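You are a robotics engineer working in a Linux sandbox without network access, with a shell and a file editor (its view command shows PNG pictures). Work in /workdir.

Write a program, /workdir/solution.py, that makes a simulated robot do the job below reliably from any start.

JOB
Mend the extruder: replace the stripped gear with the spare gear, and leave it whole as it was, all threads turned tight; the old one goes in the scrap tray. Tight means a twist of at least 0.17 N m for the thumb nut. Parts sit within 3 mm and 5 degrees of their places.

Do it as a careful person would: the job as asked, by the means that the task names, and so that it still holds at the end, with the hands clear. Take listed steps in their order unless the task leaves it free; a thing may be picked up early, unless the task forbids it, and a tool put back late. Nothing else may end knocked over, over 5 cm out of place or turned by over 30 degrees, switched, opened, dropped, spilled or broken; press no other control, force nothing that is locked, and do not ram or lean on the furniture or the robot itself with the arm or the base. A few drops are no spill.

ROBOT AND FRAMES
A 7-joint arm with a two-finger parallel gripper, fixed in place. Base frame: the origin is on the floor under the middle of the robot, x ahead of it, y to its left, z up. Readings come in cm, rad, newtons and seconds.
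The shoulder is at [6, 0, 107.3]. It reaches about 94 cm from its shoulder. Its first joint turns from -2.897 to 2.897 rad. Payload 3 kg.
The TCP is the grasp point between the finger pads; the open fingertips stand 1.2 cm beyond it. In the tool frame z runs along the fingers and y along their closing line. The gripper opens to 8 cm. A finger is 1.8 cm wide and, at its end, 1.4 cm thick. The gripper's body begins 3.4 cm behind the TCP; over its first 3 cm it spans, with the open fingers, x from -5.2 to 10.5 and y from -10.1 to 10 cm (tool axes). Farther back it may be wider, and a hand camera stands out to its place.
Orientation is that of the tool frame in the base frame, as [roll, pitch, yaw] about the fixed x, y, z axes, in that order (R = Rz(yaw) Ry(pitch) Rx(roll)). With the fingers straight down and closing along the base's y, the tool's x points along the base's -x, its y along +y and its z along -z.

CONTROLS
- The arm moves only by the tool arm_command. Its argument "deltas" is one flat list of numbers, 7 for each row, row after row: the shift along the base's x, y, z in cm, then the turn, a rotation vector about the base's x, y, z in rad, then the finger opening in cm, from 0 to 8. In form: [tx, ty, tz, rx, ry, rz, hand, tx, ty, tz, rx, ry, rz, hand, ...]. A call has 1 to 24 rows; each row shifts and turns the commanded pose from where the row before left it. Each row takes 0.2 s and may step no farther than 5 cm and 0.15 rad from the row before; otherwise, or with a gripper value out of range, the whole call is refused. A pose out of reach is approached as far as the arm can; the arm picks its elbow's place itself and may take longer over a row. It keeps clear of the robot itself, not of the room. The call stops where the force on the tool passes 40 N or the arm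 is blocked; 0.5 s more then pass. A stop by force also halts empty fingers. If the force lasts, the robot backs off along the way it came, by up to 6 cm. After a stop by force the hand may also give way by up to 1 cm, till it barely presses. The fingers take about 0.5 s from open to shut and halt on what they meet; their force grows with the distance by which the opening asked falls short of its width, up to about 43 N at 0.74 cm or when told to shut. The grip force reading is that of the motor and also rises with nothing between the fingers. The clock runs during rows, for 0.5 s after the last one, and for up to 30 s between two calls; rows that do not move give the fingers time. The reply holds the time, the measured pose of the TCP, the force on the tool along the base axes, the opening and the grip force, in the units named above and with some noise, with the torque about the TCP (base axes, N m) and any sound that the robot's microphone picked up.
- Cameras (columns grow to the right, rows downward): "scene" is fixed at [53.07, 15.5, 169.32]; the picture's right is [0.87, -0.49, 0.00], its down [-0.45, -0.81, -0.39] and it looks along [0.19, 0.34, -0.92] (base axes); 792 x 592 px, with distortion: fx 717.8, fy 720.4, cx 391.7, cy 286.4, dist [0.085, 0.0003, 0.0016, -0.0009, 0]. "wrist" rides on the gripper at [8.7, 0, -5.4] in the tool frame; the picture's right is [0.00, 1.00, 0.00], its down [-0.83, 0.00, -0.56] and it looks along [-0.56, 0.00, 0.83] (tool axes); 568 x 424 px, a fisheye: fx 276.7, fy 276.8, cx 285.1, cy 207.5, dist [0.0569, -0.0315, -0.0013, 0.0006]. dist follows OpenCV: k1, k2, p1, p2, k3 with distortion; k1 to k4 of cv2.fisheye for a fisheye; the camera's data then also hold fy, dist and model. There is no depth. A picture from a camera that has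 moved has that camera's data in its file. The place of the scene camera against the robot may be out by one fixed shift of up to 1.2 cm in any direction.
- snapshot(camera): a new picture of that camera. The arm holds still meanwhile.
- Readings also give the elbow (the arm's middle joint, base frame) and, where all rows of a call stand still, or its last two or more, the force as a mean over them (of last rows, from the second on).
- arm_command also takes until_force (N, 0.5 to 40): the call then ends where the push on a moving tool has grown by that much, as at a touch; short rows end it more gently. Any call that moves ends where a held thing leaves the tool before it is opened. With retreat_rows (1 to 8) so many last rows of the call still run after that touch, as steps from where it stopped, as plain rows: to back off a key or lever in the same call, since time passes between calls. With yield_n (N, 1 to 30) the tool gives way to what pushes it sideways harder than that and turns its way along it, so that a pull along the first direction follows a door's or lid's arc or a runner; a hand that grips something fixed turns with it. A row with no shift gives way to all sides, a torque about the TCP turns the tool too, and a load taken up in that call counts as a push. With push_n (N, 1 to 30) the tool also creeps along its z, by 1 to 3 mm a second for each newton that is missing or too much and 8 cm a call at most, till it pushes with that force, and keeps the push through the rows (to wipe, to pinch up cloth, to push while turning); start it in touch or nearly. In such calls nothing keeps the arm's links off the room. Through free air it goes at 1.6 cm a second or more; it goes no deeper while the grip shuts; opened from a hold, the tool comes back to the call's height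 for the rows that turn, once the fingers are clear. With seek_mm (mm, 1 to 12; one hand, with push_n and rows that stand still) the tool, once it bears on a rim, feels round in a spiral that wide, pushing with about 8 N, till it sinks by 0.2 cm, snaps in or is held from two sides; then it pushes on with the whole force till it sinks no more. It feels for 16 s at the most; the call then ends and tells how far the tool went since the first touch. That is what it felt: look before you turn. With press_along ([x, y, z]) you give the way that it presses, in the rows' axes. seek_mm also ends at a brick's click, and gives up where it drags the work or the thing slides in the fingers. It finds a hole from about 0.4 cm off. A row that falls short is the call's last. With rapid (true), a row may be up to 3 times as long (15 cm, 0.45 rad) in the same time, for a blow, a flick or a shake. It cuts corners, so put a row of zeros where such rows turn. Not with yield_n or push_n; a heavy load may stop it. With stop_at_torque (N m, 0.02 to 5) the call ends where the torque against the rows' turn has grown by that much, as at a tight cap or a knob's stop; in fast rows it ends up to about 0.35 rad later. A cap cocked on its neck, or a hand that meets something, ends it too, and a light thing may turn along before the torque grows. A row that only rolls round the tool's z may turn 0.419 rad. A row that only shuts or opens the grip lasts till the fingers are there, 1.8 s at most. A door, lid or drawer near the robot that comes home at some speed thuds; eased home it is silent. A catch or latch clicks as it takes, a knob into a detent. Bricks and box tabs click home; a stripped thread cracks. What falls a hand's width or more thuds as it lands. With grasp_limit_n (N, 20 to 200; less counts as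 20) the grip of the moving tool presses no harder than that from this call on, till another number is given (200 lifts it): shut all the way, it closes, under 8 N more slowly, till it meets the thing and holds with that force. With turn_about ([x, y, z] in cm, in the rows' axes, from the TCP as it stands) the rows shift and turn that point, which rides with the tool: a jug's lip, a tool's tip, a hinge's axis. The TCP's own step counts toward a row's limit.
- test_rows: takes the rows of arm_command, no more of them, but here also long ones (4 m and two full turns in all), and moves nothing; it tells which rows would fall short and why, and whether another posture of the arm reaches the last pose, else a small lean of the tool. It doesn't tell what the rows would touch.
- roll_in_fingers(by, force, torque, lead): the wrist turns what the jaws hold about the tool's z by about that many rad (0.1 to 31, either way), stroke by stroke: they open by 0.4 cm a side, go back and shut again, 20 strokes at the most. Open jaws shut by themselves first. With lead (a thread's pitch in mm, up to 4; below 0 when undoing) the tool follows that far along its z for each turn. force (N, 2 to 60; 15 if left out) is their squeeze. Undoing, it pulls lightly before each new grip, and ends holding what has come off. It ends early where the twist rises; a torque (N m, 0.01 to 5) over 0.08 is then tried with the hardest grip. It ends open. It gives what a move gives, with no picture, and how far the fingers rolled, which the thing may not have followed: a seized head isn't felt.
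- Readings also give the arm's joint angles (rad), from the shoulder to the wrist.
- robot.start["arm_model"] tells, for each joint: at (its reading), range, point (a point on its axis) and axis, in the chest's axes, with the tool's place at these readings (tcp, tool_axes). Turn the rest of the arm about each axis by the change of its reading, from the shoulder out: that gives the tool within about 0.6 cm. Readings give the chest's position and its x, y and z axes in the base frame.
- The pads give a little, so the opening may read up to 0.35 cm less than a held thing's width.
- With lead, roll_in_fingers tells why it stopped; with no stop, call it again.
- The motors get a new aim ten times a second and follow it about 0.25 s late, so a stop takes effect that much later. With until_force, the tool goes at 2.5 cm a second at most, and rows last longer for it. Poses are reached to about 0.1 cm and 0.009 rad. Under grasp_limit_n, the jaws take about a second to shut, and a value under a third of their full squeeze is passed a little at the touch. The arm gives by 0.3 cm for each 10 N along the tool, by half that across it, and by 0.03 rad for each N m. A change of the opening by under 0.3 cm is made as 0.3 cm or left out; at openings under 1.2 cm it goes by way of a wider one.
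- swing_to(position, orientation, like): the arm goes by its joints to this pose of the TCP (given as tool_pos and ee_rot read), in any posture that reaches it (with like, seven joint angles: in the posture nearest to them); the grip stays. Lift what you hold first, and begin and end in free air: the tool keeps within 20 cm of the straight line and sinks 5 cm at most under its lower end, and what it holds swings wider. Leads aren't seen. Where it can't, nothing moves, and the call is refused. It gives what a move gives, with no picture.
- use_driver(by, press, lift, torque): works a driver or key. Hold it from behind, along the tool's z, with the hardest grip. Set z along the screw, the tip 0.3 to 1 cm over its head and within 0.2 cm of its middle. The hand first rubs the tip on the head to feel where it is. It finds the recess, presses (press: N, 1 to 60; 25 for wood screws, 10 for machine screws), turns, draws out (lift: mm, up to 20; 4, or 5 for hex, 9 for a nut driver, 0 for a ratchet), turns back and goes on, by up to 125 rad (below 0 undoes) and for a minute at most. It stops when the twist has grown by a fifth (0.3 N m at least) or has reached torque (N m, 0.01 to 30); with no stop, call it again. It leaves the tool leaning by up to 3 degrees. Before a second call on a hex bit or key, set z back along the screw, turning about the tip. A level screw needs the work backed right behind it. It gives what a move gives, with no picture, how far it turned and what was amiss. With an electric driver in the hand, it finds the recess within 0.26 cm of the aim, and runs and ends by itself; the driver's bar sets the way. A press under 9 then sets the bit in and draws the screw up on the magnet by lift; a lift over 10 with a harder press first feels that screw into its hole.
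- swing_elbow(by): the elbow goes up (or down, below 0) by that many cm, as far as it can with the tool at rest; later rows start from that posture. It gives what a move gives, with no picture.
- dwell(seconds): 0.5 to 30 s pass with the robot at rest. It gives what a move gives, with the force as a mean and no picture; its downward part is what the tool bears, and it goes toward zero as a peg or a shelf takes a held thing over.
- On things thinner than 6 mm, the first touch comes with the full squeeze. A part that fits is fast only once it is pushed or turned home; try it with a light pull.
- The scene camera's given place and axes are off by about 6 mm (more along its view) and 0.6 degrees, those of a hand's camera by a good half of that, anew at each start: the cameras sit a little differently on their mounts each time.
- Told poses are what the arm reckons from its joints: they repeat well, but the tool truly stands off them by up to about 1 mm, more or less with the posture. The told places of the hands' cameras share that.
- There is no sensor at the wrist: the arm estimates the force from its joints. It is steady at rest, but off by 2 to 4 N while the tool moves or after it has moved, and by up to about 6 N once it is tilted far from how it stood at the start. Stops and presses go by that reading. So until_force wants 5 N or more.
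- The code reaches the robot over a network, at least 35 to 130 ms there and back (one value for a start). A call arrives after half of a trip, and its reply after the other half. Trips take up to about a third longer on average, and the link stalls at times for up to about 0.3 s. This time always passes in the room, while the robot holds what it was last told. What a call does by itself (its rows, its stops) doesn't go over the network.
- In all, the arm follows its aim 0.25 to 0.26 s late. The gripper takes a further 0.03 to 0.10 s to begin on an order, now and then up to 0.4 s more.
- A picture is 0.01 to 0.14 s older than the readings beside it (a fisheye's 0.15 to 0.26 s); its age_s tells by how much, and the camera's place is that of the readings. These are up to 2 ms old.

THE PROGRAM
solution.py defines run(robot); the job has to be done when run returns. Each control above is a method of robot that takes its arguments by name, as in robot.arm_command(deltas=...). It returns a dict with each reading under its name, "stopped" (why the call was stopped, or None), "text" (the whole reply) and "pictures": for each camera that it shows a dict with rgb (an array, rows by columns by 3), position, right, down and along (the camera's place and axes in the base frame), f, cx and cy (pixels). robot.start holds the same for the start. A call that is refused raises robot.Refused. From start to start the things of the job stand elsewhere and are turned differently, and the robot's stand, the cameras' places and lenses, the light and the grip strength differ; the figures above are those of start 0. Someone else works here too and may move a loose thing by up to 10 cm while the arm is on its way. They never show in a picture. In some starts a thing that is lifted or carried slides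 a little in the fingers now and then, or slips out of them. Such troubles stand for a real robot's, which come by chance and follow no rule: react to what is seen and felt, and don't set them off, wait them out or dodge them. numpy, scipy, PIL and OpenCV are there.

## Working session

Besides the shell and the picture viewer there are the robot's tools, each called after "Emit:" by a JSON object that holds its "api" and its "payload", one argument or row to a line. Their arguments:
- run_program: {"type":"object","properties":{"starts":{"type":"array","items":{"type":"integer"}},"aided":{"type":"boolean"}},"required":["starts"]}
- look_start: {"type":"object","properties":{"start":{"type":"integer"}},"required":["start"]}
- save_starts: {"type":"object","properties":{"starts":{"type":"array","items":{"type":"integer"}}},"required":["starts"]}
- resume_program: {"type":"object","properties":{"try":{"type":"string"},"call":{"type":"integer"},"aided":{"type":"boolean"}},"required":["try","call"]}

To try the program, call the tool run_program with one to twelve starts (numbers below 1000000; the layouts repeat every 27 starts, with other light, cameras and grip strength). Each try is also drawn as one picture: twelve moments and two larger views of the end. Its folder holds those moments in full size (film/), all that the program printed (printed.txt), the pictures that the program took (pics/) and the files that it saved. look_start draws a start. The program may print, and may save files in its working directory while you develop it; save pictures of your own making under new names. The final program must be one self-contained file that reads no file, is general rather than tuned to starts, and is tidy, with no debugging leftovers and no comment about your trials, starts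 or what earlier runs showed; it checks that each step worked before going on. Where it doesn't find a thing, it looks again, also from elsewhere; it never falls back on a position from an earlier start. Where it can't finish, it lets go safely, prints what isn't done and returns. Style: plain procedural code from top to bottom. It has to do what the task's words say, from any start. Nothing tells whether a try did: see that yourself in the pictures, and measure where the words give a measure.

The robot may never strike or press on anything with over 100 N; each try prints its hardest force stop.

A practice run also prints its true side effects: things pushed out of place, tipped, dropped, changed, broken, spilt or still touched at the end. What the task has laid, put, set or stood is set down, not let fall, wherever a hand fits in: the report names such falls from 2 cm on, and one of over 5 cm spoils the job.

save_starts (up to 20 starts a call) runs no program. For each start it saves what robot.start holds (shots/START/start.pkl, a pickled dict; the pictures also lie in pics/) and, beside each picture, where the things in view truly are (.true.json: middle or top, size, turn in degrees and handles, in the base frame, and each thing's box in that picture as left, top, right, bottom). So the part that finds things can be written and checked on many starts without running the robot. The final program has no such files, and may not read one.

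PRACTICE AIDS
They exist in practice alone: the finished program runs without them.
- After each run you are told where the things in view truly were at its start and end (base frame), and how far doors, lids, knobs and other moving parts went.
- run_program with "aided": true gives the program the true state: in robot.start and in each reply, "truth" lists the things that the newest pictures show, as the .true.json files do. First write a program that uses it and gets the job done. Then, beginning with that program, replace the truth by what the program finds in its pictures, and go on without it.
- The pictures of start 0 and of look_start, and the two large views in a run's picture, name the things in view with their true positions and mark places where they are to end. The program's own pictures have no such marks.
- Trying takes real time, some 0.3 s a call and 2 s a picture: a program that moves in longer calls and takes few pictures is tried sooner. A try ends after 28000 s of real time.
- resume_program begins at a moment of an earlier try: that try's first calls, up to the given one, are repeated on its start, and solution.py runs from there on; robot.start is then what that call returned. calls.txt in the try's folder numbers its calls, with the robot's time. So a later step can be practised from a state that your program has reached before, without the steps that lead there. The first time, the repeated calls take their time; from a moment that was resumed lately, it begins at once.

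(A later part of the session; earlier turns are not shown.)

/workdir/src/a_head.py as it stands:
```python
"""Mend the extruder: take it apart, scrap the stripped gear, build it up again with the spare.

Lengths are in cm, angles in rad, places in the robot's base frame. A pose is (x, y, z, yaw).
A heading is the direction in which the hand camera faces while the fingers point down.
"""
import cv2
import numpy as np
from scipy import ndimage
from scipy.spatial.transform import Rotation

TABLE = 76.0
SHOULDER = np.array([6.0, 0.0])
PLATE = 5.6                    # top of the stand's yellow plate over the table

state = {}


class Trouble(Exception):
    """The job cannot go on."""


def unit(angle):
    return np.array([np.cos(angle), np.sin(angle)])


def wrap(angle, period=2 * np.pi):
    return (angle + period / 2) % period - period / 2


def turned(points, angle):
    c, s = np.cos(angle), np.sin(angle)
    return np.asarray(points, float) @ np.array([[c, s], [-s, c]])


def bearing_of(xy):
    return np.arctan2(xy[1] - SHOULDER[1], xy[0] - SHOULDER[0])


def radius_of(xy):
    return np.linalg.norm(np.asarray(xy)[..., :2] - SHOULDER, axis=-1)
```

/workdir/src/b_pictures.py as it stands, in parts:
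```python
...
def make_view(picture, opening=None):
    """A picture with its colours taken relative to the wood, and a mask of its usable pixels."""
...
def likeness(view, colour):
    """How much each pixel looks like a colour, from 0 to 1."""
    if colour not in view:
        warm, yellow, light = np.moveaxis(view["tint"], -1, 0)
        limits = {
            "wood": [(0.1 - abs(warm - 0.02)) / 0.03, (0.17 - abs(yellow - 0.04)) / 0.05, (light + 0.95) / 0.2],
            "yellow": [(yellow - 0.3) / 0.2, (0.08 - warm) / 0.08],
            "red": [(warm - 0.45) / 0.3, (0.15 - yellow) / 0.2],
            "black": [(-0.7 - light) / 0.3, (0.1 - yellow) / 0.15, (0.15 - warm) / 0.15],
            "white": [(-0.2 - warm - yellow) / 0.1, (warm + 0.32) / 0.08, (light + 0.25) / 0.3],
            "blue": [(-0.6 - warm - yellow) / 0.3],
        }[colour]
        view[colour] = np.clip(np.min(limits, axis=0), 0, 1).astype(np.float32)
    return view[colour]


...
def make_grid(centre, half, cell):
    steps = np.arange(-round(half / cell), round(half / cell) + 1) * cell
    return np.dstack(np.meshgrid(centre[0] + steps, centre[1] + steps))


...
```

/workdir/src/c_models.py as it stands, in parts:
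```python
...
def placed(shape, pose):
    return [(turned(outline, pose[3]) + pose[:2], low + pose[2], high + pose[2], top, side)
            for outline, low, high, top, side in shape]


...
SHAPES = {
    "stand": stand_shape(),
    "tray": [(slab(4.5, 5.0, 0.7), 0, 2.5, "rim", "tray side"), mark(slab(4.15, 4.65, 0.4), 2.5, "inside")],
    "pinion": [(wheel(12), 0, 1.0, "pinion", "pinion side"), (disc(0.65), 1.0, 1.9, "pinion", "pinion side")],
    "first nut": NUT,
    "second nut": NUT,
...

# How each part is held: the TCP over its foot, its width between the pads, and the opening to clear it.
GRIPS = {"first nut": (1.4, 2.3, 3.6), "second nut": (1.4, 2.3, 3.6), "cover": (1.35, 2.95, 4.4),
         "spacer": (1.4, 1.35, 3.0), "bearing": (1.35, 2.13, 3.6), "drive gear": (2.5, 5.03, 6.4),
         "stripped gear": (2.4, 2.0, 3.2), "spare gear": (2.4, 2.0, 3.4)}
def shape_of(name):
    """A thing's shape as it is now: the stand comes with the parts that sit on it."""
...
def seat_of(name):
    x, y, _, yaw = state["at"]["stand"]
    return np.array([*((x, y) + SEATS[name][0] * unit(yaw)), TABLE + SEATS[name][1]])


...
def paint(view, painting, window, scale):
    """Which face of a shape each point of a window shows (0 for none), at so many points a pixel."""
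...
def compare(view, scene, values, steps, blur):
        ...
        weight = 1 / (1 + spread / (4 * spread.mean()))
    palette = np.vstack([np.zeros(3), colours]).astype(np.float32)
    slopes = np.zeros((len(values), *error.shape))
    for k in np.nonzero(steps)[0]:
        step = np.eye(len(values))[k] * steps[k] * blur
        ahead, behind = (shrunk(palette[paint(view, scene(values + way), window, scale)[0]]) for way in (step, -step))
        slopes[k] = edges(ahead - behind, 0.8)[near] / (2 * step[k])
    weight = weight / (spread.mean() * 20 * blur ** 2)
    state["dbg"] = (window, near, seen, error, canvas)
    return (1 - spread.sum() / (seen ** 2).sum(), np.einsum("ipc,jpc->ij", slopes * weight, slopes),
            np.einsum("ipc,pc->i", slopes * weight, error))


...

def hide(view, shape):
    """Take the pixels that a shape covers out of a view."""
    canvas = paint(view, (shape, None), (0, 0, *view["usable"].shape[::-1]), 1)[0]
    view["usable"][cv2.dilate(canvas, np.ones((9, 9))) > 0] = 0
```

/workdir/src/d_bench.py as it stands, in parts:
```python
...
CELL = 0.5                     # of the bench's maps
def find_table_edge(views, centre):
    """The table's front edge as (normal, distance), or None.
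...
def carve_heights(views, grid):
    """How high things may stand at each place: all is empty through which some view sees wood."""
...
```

```bash
cd /workdir && for s in 0 13 16 23 25; do echo == $s; grep -E '^(undo|do|\(|grip)' runs/010_start$s/printed.txt | sed -e 's/: the torque grew.*//' | cut -c1-120; done; grep -c . runs/009_start1/printed.txt
```

```text
== 0
grip 25 [63.66, 45.34, 87.33] h0.58 F [0.8, 0.0, 0.5] Tz -0.05 w 2.27  
([63.6, 45.4, 86.6], -51.0, -51.0)
undo 0.10 27 [63.65, 45.35, 87.33] h0.82 F [-0.5, 0.3, 0.6] Tz 0.13 w 2.29  
undo 30 [63.63, 45.36, 87.34] h1.62 F [-0.4, 0.3, 0.3] Tz 0.12 w 2.29  
([63.6, 45.4, 86.6], 9.0, -51.0)
do 0.10 35 [63.67, 45.35, 87.33] h0.48 F [1.1, 0.8, 0.7] Tz -0.01 w 2.25 stopped in row 24
do 0.15 36 [63.67, 45.34, 87.33] h0.37 F [-0.1, 0.2, 0.8] Tz -0.07 w 2.25 stopped in row 4
do 0.20 38 [63.68, 45.34, 87.33] h0.35 F [0.8, 0.0, 0.1] Tz -0.07 w 2.25 stopped in row 2
([63.6, 45.4, 86.6], -55.0, -51.0)
do 0.25 39 [63.68, 45.34, 87.33] h0.32 F [0.3, -0.1, -0.1] Tz -0.12 w 2.25 stopped in row 3
do 0.30 40 [63.68, 45.34, 87.33] h0.25 F [-0.1, -0.4, -0.4] Tz -0.05 w 2.25 stopped in row 3
([63.6, 45.4, 86.6], -60.0, -51.0)
do 0.35 41 [63.67, 45.34, 87.33] h0.23 F [0.7, -1.6, 1.0] Tz -0.06 w 2.25 stopped in row 3
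do 0.40 42 [63.68, 45.34, 87.33] h0.16 F [0.6, 0.9, 0.2] Tz -0.06 w 2.26 stopped in row 3
([63.6, 45.4, 86.6], -63.0, -51.0)
do 0.50 46 [63.68, 45.32, 87.34] h-0.43 F [-1.4, -0.7, -0.8] Tz 0.08 w 2.26 stopped in row 13
do 0.60 53 [63.65, 45.32, 87.35] h-1.62 F [0.6, 0.3, -0.9] Tz 0.21 w 2.3  
([63.6, 45.4, 86.6], -66.0, -51.0)
grip 54 [63.65, 45.33, 87.35] h-1.63 F [-0.4, -0.2, -1.8] Tz 0.01 w 3.6  
== 13
grip 27 [61.36, 44.13, 87.35] h0.63 F [-1.3, -1.8, -0.9] Tz 0.01 w 2.29  
([61.3, 44.3, 86.6], 8.0, 8.0)
undo 0.10 28 [61.36, 44.14, 87.35] h0.65 F [-2.0, 0.5, -0.9] Tz -0.13 w 2.29 stopped in row 3
undo 0.15 30 [61.36, 44.14, 87.35] h0.89 F [-1.6, 1.5, -0.4] Tz 0.05 w 2.29  
undo 32 [61.36, 44.13, 87.35] h1.69 F [-1.9, 0.6, 1.4] Tz -0.18 w 2.29  
([61.3, 44.3, 86.6], 69.0, 8.0)
do 0.10 34 [61.36, 44.13, 87.35] h1.51 F [-1.2, 0.3, -0.1] Tz -0.05 w 2.29 stopped in row 5
do 0.15 41 [61.36, 44.13, 87.35] h0.36 F [-2.0, 0.1, 1.2] Tz -0.23 w 2.25 stopped in row 24
do 0.20 42 [61.36, 44.13, 87.35] h0.34 F [-2.7, 0.7, 0.2] Tz -0.32 w 2.25 stopped in row 2
([61.3, 44.3, 86.6], 5.0, 8.0)
do 0.25 43 [61.35, 44.13, 87.36] h0.31 F [-1.6, 0.0, -1.5] Tz -0.29 w 2.25 stopped in row 3
do 0.30 44 [61.35, 44.13, 87.36] h0.26 F [-1.3, 0.2, -1.6] Tz -0.32 w 2.25 stopped in row 3
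([61.3, 44.3, 86.6], 0.0, 8.0)
do 0.35 45 [61.36, 44.13, 87.36] h0.22 F [-1.1, 0.2, 0.3] Tz -0.25 w 2.25 stopped in row 3
do 0.40 46 [61.36, 44.13, 87.36] h0.17 F [-2.0, 2.4, 0.0] Tz -0.13 w 2.26 stopped in row 3
([61.3, 44.3, 86.6], -4.0, 8.0)
do 0.50 51 [61.31, 44.16, 87.36] h-0.48 F [-2.8, 0.0, -1.3] Tz -0.11 w 2.26 stopped in row 14
do 0.60 59 [61.35, 44.14, 87.39] h-1.66 F [-1.4, 0.9, -0.8] Tz 0.24 w 2.29  
([61.3, 44.3, 86.6], -8.0, 8.0)
grip 60 [61.35, 44.14, 87.39] h-1.68 F [-2.1, 1.5, -0.7] Tz -0.05 w 3.6  
== 16
grip 23 [54.71, 41.96, 87.36] h0.62 F [0.0, 0.4, 2.2] Tz 0.14 w 2.27  
([54.7, 41.9, 86.6], -34.0, -34.0)
undo 0.10 24 [54.71, 41.96, 87.36] h0.65 F [-0.5, 0.7, 3.2] Tz 0.04 w 2.25 stopped in row 3
undo 0.15 27 [54.72, 41.95, 87.36] h0.89 F [0.7, 0.2, 2.2] Tz -0.02 w 2.25  
undo 29 [54.76, 41.94, 87.37] h1.69 F [0.0, -0.3, 2.6] Tz -0.01 w 2.25  
([54.7, 41.9, 86.6], 23.0, -34.0)
do 0.10 31 [54.75, 41.94, 87.37] h1.55 F [0.8, 0.5, 2.9] Tz 0.08 w 2.25 stopped in row 4
do 0.15 34 [54.73, 41.94, 87.36] h1.09 F [0.0, 0.7, 2.2] Tz 0.19 w 2.25 stopped in row 11
do 0.20 37 [54.72, 41.97, 87.36] h0.48 F [-2.1, 1.6, 2.8] Tz -0.12 w 2.25 stopped in row 14
([54.7, 41.9, 86.6], -46.0, -34.0)
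do 0.25 38 [54.72, 41.97, 87.36] h0.47 F [-0.5, 1.2, 0.7] Tz -0.13 w 2.25 stopped in row 2
do 0.30 39 [54.72, 41.97, 87.36] h0.45 F [0.2, 0.0, 1.9] Tz -0.14 w 2.25 stopped in row 2
([54.7, 41.9, 86.6], -47.0, -34.0)
do 0.35 40 [54.73, 41.97, 87.36] h0.43 F [-0.1, 2.1, 1.7] Tz -0.11 w 2.25 stopped in row 2
do 0.40 41 [54.73, 41.97, 87.36] h0.41 F [0.9, 1.2, 2.1] Tz 0.13 w 2.25 stopped in row 3
([54.7, 41.9, 86.6], -49.0, -34.0)
do 0.50 44 [54.7, 41.99, 87.36] h-0.12 F [-0.9, -0.2, 2.1] Tz -0.05 w 2.25 stopped in row 12
do 0.60 52 [54.71, 42.03, 87.35] h-1.30 F [0.3, 2.1, 0.9] Tz 0.3 w 2.29  
([54.7, 41.9, 86.6], -50.0, -34.0)
grip 53 [54.71, 42.03, 87.35] h-1.31 F [0.3, 1.9, 0.4] Tz -0.07 w 3.57  
== 23
grip 26 [57.48, 60.06, 87.25] h0.94 F [-1.3, 0.1, 0.8] Tz -0.12 w 2.26  
([57.5, 60.1, 86.6], -49.0, -49.0)
undo 0.10 27 [57.48, 60.06, 87.26] h0.96 F [0.2, 0.4, 0.8] Tz 0.01 w 2.26 stopped in row 2
undo 0.15 30 [57.48, 60.06, 87.26] h1.19 F [-0.1, 0.3, -0.7] Tz -0.02 w 2.26  
undo 32 [57.47, 60.06, 87.28] h1.99 F [0.2, 0.0, 1.2] Tz -0.06 w 2.26  
([57.5, 60.1, 86.6], 11.0, -49.0)
do 0.10 38 [57.48, 60.06, 87.26] h1.16 F [-1.4, -0.3, 0.8] Tz -0.28 w 2.26 stopped in row 18
do 0.15 39 [57.48, 60.06, 87.26] h1.11 F [-0.7, -0.1, 0.7] Tz -0.19 w 2.26 stopped in row 3
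do 0.20 40 [57.48, 60.06, 87.26] h1.03 F [0.5, -0.4, 0.6] Tz 0.09 w 2.26 stopped in row 3
([57.5, 60.1, 86.6], -45.0, -49.0)
do 0.25 42 [57.48, 60.06, 87.27] h0.84 F [0.5, 0.7, 0.7] Tz -0.07 w 2.26 stopped in row 5
do 0.30 43 [57.48, 60.06, 87.26] h0.77 F [0.3, 0.4, 1.6] Tz -0.15 w 2.26 stopped in row 3
([57.5, 60.1, 86.6], -59.0, -49.0)
do 0.35 45 [57.48, 60.06, 87.26] h0.74 F [-0.2, 0.1, 1.2] Tz -0.4 w 2.26 stopped in row 3
do 0.40 46 [57.48, 60.06, 87.26] h0.72 F [-0.6, 1.2, 0.7] Tz 0.1 w 2.26 stopped in row 2
([57.5, 60.1, 86.6], -62.0, -49.0)
do 0.50 52 [57.48, 60.05, 87.27] h-0.47 F [0.7, 0.3, 1.4] Tz 0.24 w 2.29  
grip 53 [57.48, 60.04, 87.27] h-0.48 F [0.1, -0.3, 1.5] Tz -0.11 w 3.59  
== 25
grip 25 [44.82, 36.74, 87.3] h0.68 F [-2.9, 0.4, -0.6] Tz 0.18 w 2.27  
([44.8, 36.8, 86.6], 3.0, 3.0)
undo 0.10 26 [44.82, 36.75, 87.31] h0.70 F [-0.8, 0.2, 0.6] Tz 0.14 w 2.27 stopped in row 2
undo 0.15 27 [44.82, 36.75, 87.32] h0.74 F [-1.4, 0.2, -2.0] Tz 0.07 w 2.25 stopped in row 3
undo 0.20 28 [44.82, 36.75, 87.32] h0.77 F [-1.6, -1.1, 0.0] Tz 0.06 w 2.25 stopped in row 3
undo 0.25 30 [44.82, 36.75, 87.32] h1.01 F [-2.0, 0.0, -0.4] Tz -0.16 w 2.25  
undo 33 [44.81, 36.75, 87.32] h1.81 F [-0.5, 0.7, -1.1] Tz -0.02 w 2.25  
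([44.8, 36.8, 86.6], 60.0, 3.0)
do 0.10 37 [44.82, 36.75, 87.31] h0.95 F [-1.1, -0.6, -1.1] Tz 0.11 w 2.25 stopped in row 19
do 0.15 39 [44.82, 36.75, 87.31] h0.83 F [-2.0, 1.3, -1.7] Tz -0.02 w 2.25 stopped in row 3
do 0.20 40 [44.82, 36.75, 87.31] h0.69 F [-3.8, -1.5, 0.5] Tz -0.27 w 2.25 stopped in row 4
([44.8, 36.8, 86.6], -5.0, 3.0)
do 0.25 41 [44.82, 36.75, 87.31] h0.67 F [-1.4, -0.2, -0.9] Tz -0.39 w 2.25 stopped in row 2
do 0.30 42 [44.83, 36.76, 87.31] h0.65 F [-3.1, 1.4, -1.5] Tz -0.21 w 2.25 stopped in row 3
([44.8, 36.8, 86.6], -8.0, 3.0)
do 0.35 44 [44.83, 36.76, 87.31] h0.61 F [-3.3, 0.8, 0.4] Tz -0.15 w 2.25 stopped in row 3
do 0.40 45 [44.83, 36.76, 87.31] h0.57 F [-2.2, -1.3, -2.5] Tz -0.02 w 2.25 stopped in row 3
([44.8, 36.8, 86.6], -11.0, 3.0)
do 0.50 52 [44.82, 36.74, 87.31] h-0.61 F [-2.2, -1.2, 1.3] Tz 0.21 w 2.27  
grip 53 [44.81, 36.75, 87.31] h-0.62 F [-3.1, -1.7, 0.3] Tz -0.08 w 3.58  
127
```

```bash
cd /workdir && cp -r src src_v0 && git init -q . 2>/dev/null; printf 'runs\nshots\nstart*\n__pycache__\nsrc_v0\nlook*\n' > .gitignore
python3 - <<'E'
import re
p='/workdir/src/a_head.py'; s=open(p).read()
s=s.replace('''PLATE = 5.6                    # top of the stand's yellow plate over the table
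''','''PLATE = 5.6                    # top of the stand's yellow plate over the table
CARRY = 91.0                   # at this height of the TCP a held part clears the extruder
UP = np.array([0.0, 0.0, 1.0])
''')
s=s.replace('''def unit(angle):''','''class Mishap(Exception):
    """A step went wrong and has to be done again."""


def unit(angle):''')
s=s.replace('''    return np.arctan2(xy[1] - SHOULDER[1], xy[0] - SHOULDER[0])
''','''    xy = np.asarray(xy)
    return np.arctan2(xy[..., 1] - SHOULDER[1], xy[..., 0] - SHOULDER[0])
''')
s=s.rstrip('\n')+'''


def polar(radius, bearing, z):
    return np.array([*(SHOULDER + radius * unit(bearing)), z])

'''
open(p,'w').write(s)
p='/workdir/src/b_pictures.py'; s=open(p).read()
s=s.replace('''            "blue": [(-0.6 - warm - yellow) / 0.3],
''','''            "blue": [(-0.6 - warm - yellow) / 0.3],
            "brass": [(yellow - 0.12) / 0.12, (0.35 - warm) / 0.1],
            "steel": [(-0.1 - warm - yellow) / 0.15, (0.9 + warm + yellow) / 0.2],
            "brown": [(warm - 0.05) / 0.06, (0.55 - warm) / 0.1, (0.25 - yellow) / 0.1, (-0.3 - light) / 0.25],
''')
open(p,'w').write(s)
p='/workdir/src/c_models.py'; s=open(p).read()
s=s.replace('''# How each part is held:''','''# How each thing shows from afar: a colour, the height of that, and its outline's half size and rounding.
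PATCHES = {"stand": ("yellow", PLATE, (7.8, 3.6), 0.6), "tray": ("red", 1.5, (4.5, 5.0), 0.7),
           "first nut": ("brass", 0.9, (1.2, 1.2), 1.2), "second nut": ("brass", 0.9, (1.2, 1.2), 1.2),
           "cover": ("black", 0.6, (7.6, 1.5), 1.0), "spacer": ("blue", 0.8, (0.8, 0.8), 0.8),
           "bearing": ("steel", 0.8, (1.1, 1.1), 1.1), "drive gear": ("red", 1.6, (2.4, 2.4), 2.4),
           "stripped gear": ("brown", 1.0, (2.1, 2.1), 2.1), "spare gear": ("white", 1.0, (2.1, 2.1), 2.1)}

# The turn after which a thing is the same again, and the steps in which its turn is sought. Round things have none.
TURNS = {"stand": (2 * np.pi, np.pi), "tray": (np.pi, np.pi / 2), "cover": (2 * np.pi, np.pi),
         "drive gear": (np.pi / 16, np.pi / 64), "stripped gear": (np.pi / 2, np.pi / 60),
         "spare gear": (np.pi / 2, np.pi / 60)}

# How each part is held:''')
s=s.replace('''    state["dbg"] = (window, near, seen, error, canvas)
''','')
s=s.replace('''def hide(view, shape):
    """Take the pixels that a shape covers out of a view."""
    canvas = paint(view, (shape, None), (0, 0, *view["usable"].shape[::-1]), 1)[0]
    view["usable"][cv2.dilate(canvas, np.ones((9, 9))) > 0] = 0
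''','''def covered_by(view, name, pose):
    """The pixels of a view that a thing covers."""
    canvas = paint(view, (placed(shape_of(name), pose), None), (0, 0, *view["usable"].shape[::-1]), 1)[0]
    return canvas > 0

''')
open(p,'w').write(s)
E
git mv -k src/e_motion.py src/x 2>/dev/null; rm src/e_motion.py
cat > src/d_motion.py <<'E'

# ---------------------------------------------------------------- moving the arm

def tool_axes(heading, lean=0.0):
    """Fingers down and the camera facing along the heading; a lean tips the fingers forward."""
    return Rotation.from_euler("yz", [-lean, heading]).as_matrix() @ np.diag([-1.0, 1.0, -1.0])


def wrist_turn(heading, places):
    """How far a heading turns the wrist's last joint from the middle of its range."""
    return wrap(heading - bearing_of(places) - np.pi / 4)


def within_reach(places, heading, lean):
    along = tool_axes(heading, lean)[:, 2]
    outward = (places - (*SHOULDER, 0)) * (1, 1, 0)
    outward = outward - (outward @ along)[..., None] * along
    wrist = places - 21.4 * along - 8.8 * outward / np.linalg.norm(outward, axis=-1, keepdims=True)
    return ((np.linalg.norm(wrist - (*SHOULDER, 107.3), axis=-1) < 70.8) & (radius_of(places) > 38)
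            & (abs(wrist_turn(heading, places)) < 2.6))


def take_reading(reply):
    state["reading"] = reply
    state["tcp"] = np.array(reply["tool_pos"], float)
    state["tcp axes"] = Rotation.from_euler("xyz", reply["ee_rot"]).as_matrix()
    return reply


def heading_of(axes):
    return np.arctan2(-axes[0, 1], axes[1, 1])


def aim_from_reading():
    """Take the measured pose for the commanded one, as the robot does after a stop."""
    axes = state["tcp axes"]
    state["aim"], state["aim axes"], state["heading"] = state["tcp"].copy(), axes, heading_of(axes)
    state["lean"] = np.arctan2(axes[:2, 2] @ unit(state["heading"]), -axes[2, 2])


def line(place=None, heading=None, lean=None, opening=None, step=4.0, turn=0.135, rest=0):
    """Waypoints from the commanded pose straight to another, and so many more that rest there."""
    place = state["aim"] if place is None else place
    heading = state["heading"] if heading is None else heading
    swing = (wrist_turn(heading, place) - wrist_turn(state["heading"], state["aim"])
             + wrap(bearing_of(place) - bearing_of(state["aim"])))
    begin = np.array([*state["aim"], state["heading"], state["lean"]])
    way = np.array([*(place - state["aim"]), swing, 0 if lean is None else lean - state["lean"]])
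    count = int(np.ceil(max(np.linalg.norm(way[:3]) / step, np.linalg.norm(way[3:]) / turn, 1)))
    poses = [begin + way * min(k / count, 1) for k in range(1, count + rest + 1)]
    return [(pose[:3], pose[3], pose[4], state["opening"] if opening is None else opening) for pose in poses]


def follow(waypoints, **options):
    """Run one row for each (place, heading, lean, opening). Returns why it was stopped, if it was."""
    for first in range(0, len(waypoints), 24):
        begin, rows = state["aim"], []
        for place, heading, lean, opening in waypoints[first:first + 24]:
            shift = np.round(place - state["aim"], 2)
            turn = np.round(Rotation.from_matrix(tool_axes(heading, lean) @ state["aim axes"].T).as_rotvec(), 3)
            rows += [*shift, *turn, opening]
            state["aim"] = state["aim"] + shift
            state["aim axes"] = Rotation.from_rotvec(turn).as_matrix() @ state["aim axes"]
            state.update(heading=heading, lean=lean, opening=opening)
        reply = take_reading(state["robot"].arm_command(deltas=[float(value) for value in rows], **options))
        stopped = reply["stopped"] or next((key for key in reply if key.startswith("out of reach")), None)
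        if stopped:
            way = state["aim"] - begin
            if "row's line" in stopped and way @ way > 1e-4:
                state["aim"] = begin + way * ((state["tcp"] - begin) @ way) / (way @ way)
            else:
                aim_from_reading()
        if state["held"] and reply["grip_width"] < GRIPS[state["held"]][1] - 0.6:
            raise Mishap(f"the {state['held']} slipped from the fingers")
        if stopped:
            return stopped
    return None


def move(place=None, heading=None, lean=None, opening=None, **pace):
    """A move through free air."""
    stopped = follow(line(place, heading, lean, opening, **pace))
    if stopped:
        raise Mishap("the arm was stopped: " + stopped)


def settle(place, heading, lean):
    """Go to a pose nearby, and make up for what the arm falls short of it."""
    move(place, heading, lean, step=1.0, rest=2)
    aim_from_reading()
    move(place, heading, lean, rest=2)


def feel_to(z, force=8.0, step=0.5):
    """Go straight up or down to a height. Returns whether something was in the way."""
    return bool(follow(line(np.array([*state["aim"][:2], z]), step=step), until_force=force))


def set_grip(opening, force=25):
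    follow(line(opening=opening), grasp_limit_n=force)


def rise():
    if state["aim"][2] < CARRY - 0.3:
        move(np.array([*state["aim"][:2], CARRY]), step=2.5)


def travel(place, heading, lean, opening):
    """Up, across, and with care down to a pose."""
    if np.linalg.norm(place[:2] - state["aim"][:2]) > 1.5 or abs(wrap(heading - state["heading"])) > 0.3:
        rise()
    move(np.array([*place[:2], max(place[2], min(state["aim"][2], CARRY))]), heading, lean, opening, rest=2)
    if state["aim"][2] > place[2] + 0.3 and feel_to(place[2]):
        raise Mishap("something is in the hand's way")
    settle(place, heading, lean)


def look():
    view = make_view(state["robot"].snapshot(camera="wrist")["pictures"]["wrist"], state["reading"]["grip_width"])
    view["hand"] = np.array([*state["tcp"], heading_of(state["tcp axes"])])
    return view


def unfold(bearing):
    """Face along a bearing, high over the bench and with the elbow up."""
    angles = Rotation.from_matrix(tool_axes(bearing)).as_euler("xyz")
    take_reading(state["robot"].swing_to(position=polar(50, bearing, 106).tolist(), orientation=angles.tolist(),
                                         like=[float(bearing), 0, 0, 2.1, 0, 1.0, 0]))
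    aim_from_reading()

E
git mv -k src/d_bench.py src/e_bench.py 2>/dev/null || mv src/d_bench.py src/e_bench.py
sed -i '/state\["dbg"\]/d' src/e_bench.py
cat >> src/e_bench.py <<'E'

def map_bench(views, centre):
    """Note how high things stand round a place, and how far each place lies from the table's edge."""
    grid = make_grid(centre, 50, CELL)
    heights = carve_heights(views, grid)
    leaning_back = 7 + 2 * CELL * ndimage.distance_transform_edt(heights > 0)
    state.update(grid=grid, heights=np.minimum(heights, leaning_back))
    state["edge"] = find_table_edge(views, centre) or state["edge"]
    for name, pose in state["at"].items():
        note(name, pose)


def cells(points):
    """The column and the row of the bench's maps for each point."""
    steps = np.round((points[..., :2] - state["grid"][0, 0]) / CELL).astype(np.int32)
    return np.clip(steps, 0, len(state["grid"]) - 1)


def heights_of(name, pose):
    heights = np.zeros_like(state["heights"])
    for outline, _, high, _, _ in sorted(placed(shape_of(name), pose), key=lambda prism: prism[2]):
        cv2.fillPoly(heights, [cells(outline)], high - TABLE)
    return heights


def note(name, pose):
    """Remember where a thing is; on the map, its own shape stands in for what the survey made of it."""
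    state["at"][name] = np.array(pose)
    margin = 3.0 if name == "stand" else 1.5
    state["heights"][CELL * ndimage.distance_transform_edt(heights_of(name, pose) == 0) <= margin] = 0


def free_room(without=None):
    """For each level over the table and each place, the distance sideways to whatever comes up to it."""
    things = [heights_of(name, pose) for name, pose in state["at"].items() if name != without]
    heights = np.max([state["heights"], *things], axis=0)
    taken = [heights > max(level - 0.7, 0) for level in np.arange(0, 16, CELL)]
    distance = ndimage.distance_transform_edt
    return CELL * np.array([distance(~mask) - distance(mask) for mask in taken])


def clearance(room, places, heading, lean, opening):
    """How far the hand stays from everything, with the TCP at each of these places."""
    fingers = [(x, side * (opening / 2 + y), z) for side in (-1, 1) for x in (-0.9, 0.9)
               for y, z in ((0, 1.2), (1.4, 1.2), (2.6, -0.5), (4.0, -1.8))]
    body = [(x, y, -3.4) for x in (-4.1, -2, 0, 2, 4.1) for y in np.linspace(-10.1, 10.1, 11)]
    stalk = [(x, y, -3.4) for x in (-5.2, 6.3, 8.4, 10.5) for y in (-2.5, 0, 2.5)]
    points = places[..., None, :] + np.array(fingers + body + stalk) @ tool_axes(heading, lean).T
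    columns, rows = np.moveaxis(cells(points), -1, 0)
    levels = np.floor((points[..., 2] - TABLE) / CELL).astype(int)
    return np.where(levels < 0, -5, room[np.clip(levels, 0, len(room) - 1), rows, columns]).min(-1)


def grip_offset(name, heading, lean):
    """From a part's foot to the TCP that holds it."""
    fingertips = GRIPS[name][0] - 1.2 + 0.9 * abs(np.sin(lean))
    return fingertips * UP - 1.2 * tool_axes(heading, lean)[:, 2]


def holds_of(name):
    """The turns of the hand against a part in which it can be held; on a gear, each pad meets two teeth."""
    if name in ("stripped gear", "spare gear"):
        return np.radians([quarter + side for quarter in range(0, 360, 90) for side in (-15, 15)])
    return np.arange(0, 2 * np.pi - 0.01, {"cover": np.pi}.get(name, np.pi / 16))


def seat_heading(name, hold):
    """The heading, along the stand, in which a part so held is turned as it belongs."""
    stand = state["at"]["stand"]
    half_turn = np.pi * (abs(wrist_turn(stand[3], stand)) > np.pi / 2)
    return stand[3] + half_turn + (wrap(hold - half_turn, TURNS[name][0]) if name in TURNS else 0)


def plan_grip(name):
    """The place, heading and lean for taking a part from the table; upright, unless it lies too far for that."""
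    pose, room, best = state["at"][name], free_room(name), (0.4, None)
    for lean in (0.0, -0.3, -0.5):
        for hold in holds_of(name):
            heading = pose[3] + hold
            place = pose[:3] + grip_offset(name, heading, lean)
            if within_reach(place, heading, lean) and abs(wrist_turn(seat_heading(name, hold), seat_of(name))) < 2.7:
                free = min(clearance(room, place, heading, lean, GRIPS[name][2]), 2.5)
                score = free + 2 * lean + 1 - 0.1 * abs(wrap(heading - state["heading"]))
                if free > 0.4 and score > best[0]:
                    best = (score, (place, heading, lean))
    return best[1]


def plan_parking(name, hold, lean):
    """The place and heading for setting a held part down on bare table, near the stand and far from the edge."""
    room, stand = free_room(), state["at"]["stand"]
    spots = make_grid(stand, 36, 1.0).reshape(-1, 2)
    outline = np.vstack([prism[0] for prism in SHAPES[name]])[::3]
    best = (-np.inf, None)
    for heading in np.arange(0, 2 * np.pi, np.pi / 12):
        places = np.c_[spots, np.full(len(spots), TABLE)] + grip_offset(name, heading, lean)
        places = places[within_reach(places, heading, lean) & (radius_of(places) < 77)]
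        rim = places[:, None, :2] + turned(outline, heading - hold)
        columns, rows = np.moveaxis(cells(rim), -1, 0)
        free = np.minimum(room[0, rows, columns].min(-1) - 0.5, clearance(room, places, heading, lean, GRIPS[name][2]))
        if "spare gear" in state["at"]:
            free = np.minimum(free, np.linalg.norm(rim - state["at"]["spare gear"][:2], axis=-1).min(-1) - 4.5)
        inland = (rim @ state["edge"][0]).min(-1) - state["edge"][1]
        score = (6 * np.minimum(free, 2.5) + 1.5 * np.minimum(inland, 8) - 1.5 * abs(wrist_turn(heading, places))
                 - 0.5 * np.linalg.norm(places[:, :2] - stand[:2], axis=1))
        score[(free < 1.0) | (inland < 0.5)] = -np.inf
        if len(score) and score.max() > best[0]:
            best = (score.max(), (places[score.argmax()], heading))
    if best[1] is None:
        raise Trouble(f"there is no room on the table for the {name}")
    return best[1]


def plan_scrapping():
    """The place and heading for letting the stripped gear go in the tray, as low as the hand fits in."""
    tray, room, best = state["at"]["tray"], free_room("tray"), (-np.inf, None)
    spots = tray[:2] + turned(make_grid((0, 0), 0.8, 0.8).reshape(-1, 2), tray[3])
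    for gap in (0.0, 0.5, 1.0):
        places = np.c_[spots, np.full(len(spots), TABLE + 0.4 + GRIPS["stripped gear"][0] + gap)]
        for heading in tray[3] + np.arange(0, 2 * np.pi, np.pi / 12):
            score = (np.minimum(clearance(room, places, heading, 0.0, 3.0), 2.5) - 1.2 * gap
                     - 0.4 * np.linalg.norm(spots - tray[:2], axis=1) - 0.1 * abs(wrap(heading - state["heading"])))
            score[~within_reach(places, heading, 0.0)] = -np.inf
            if score.max() > best[0]:
                best = (score.max(), (places[score.argmax()], heading, 0.0))
    return best[1]

E
sed -n 1,8p src/e_bench.py; tail -c 300 src/c_models.py
```

```text
# ---------------------------------------------------------------- the bench

CELL = 0.5                     # of the bench's maps


def find_table_edge(views, centre):
    """The table's front edge as (normal, distance), or None.
ws)
              for pose in poses]
    return np.array(poses[np.argmax(shares)])


def covered_by(view, name, pose):
    """The pixels of a view that a thing covers."""
    canvas = paint(view, (placed(shape_of(name), pose), None), (0, 0, *view["usable"].shape[::-1]), 1)[0]
    return canvas > 0
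```

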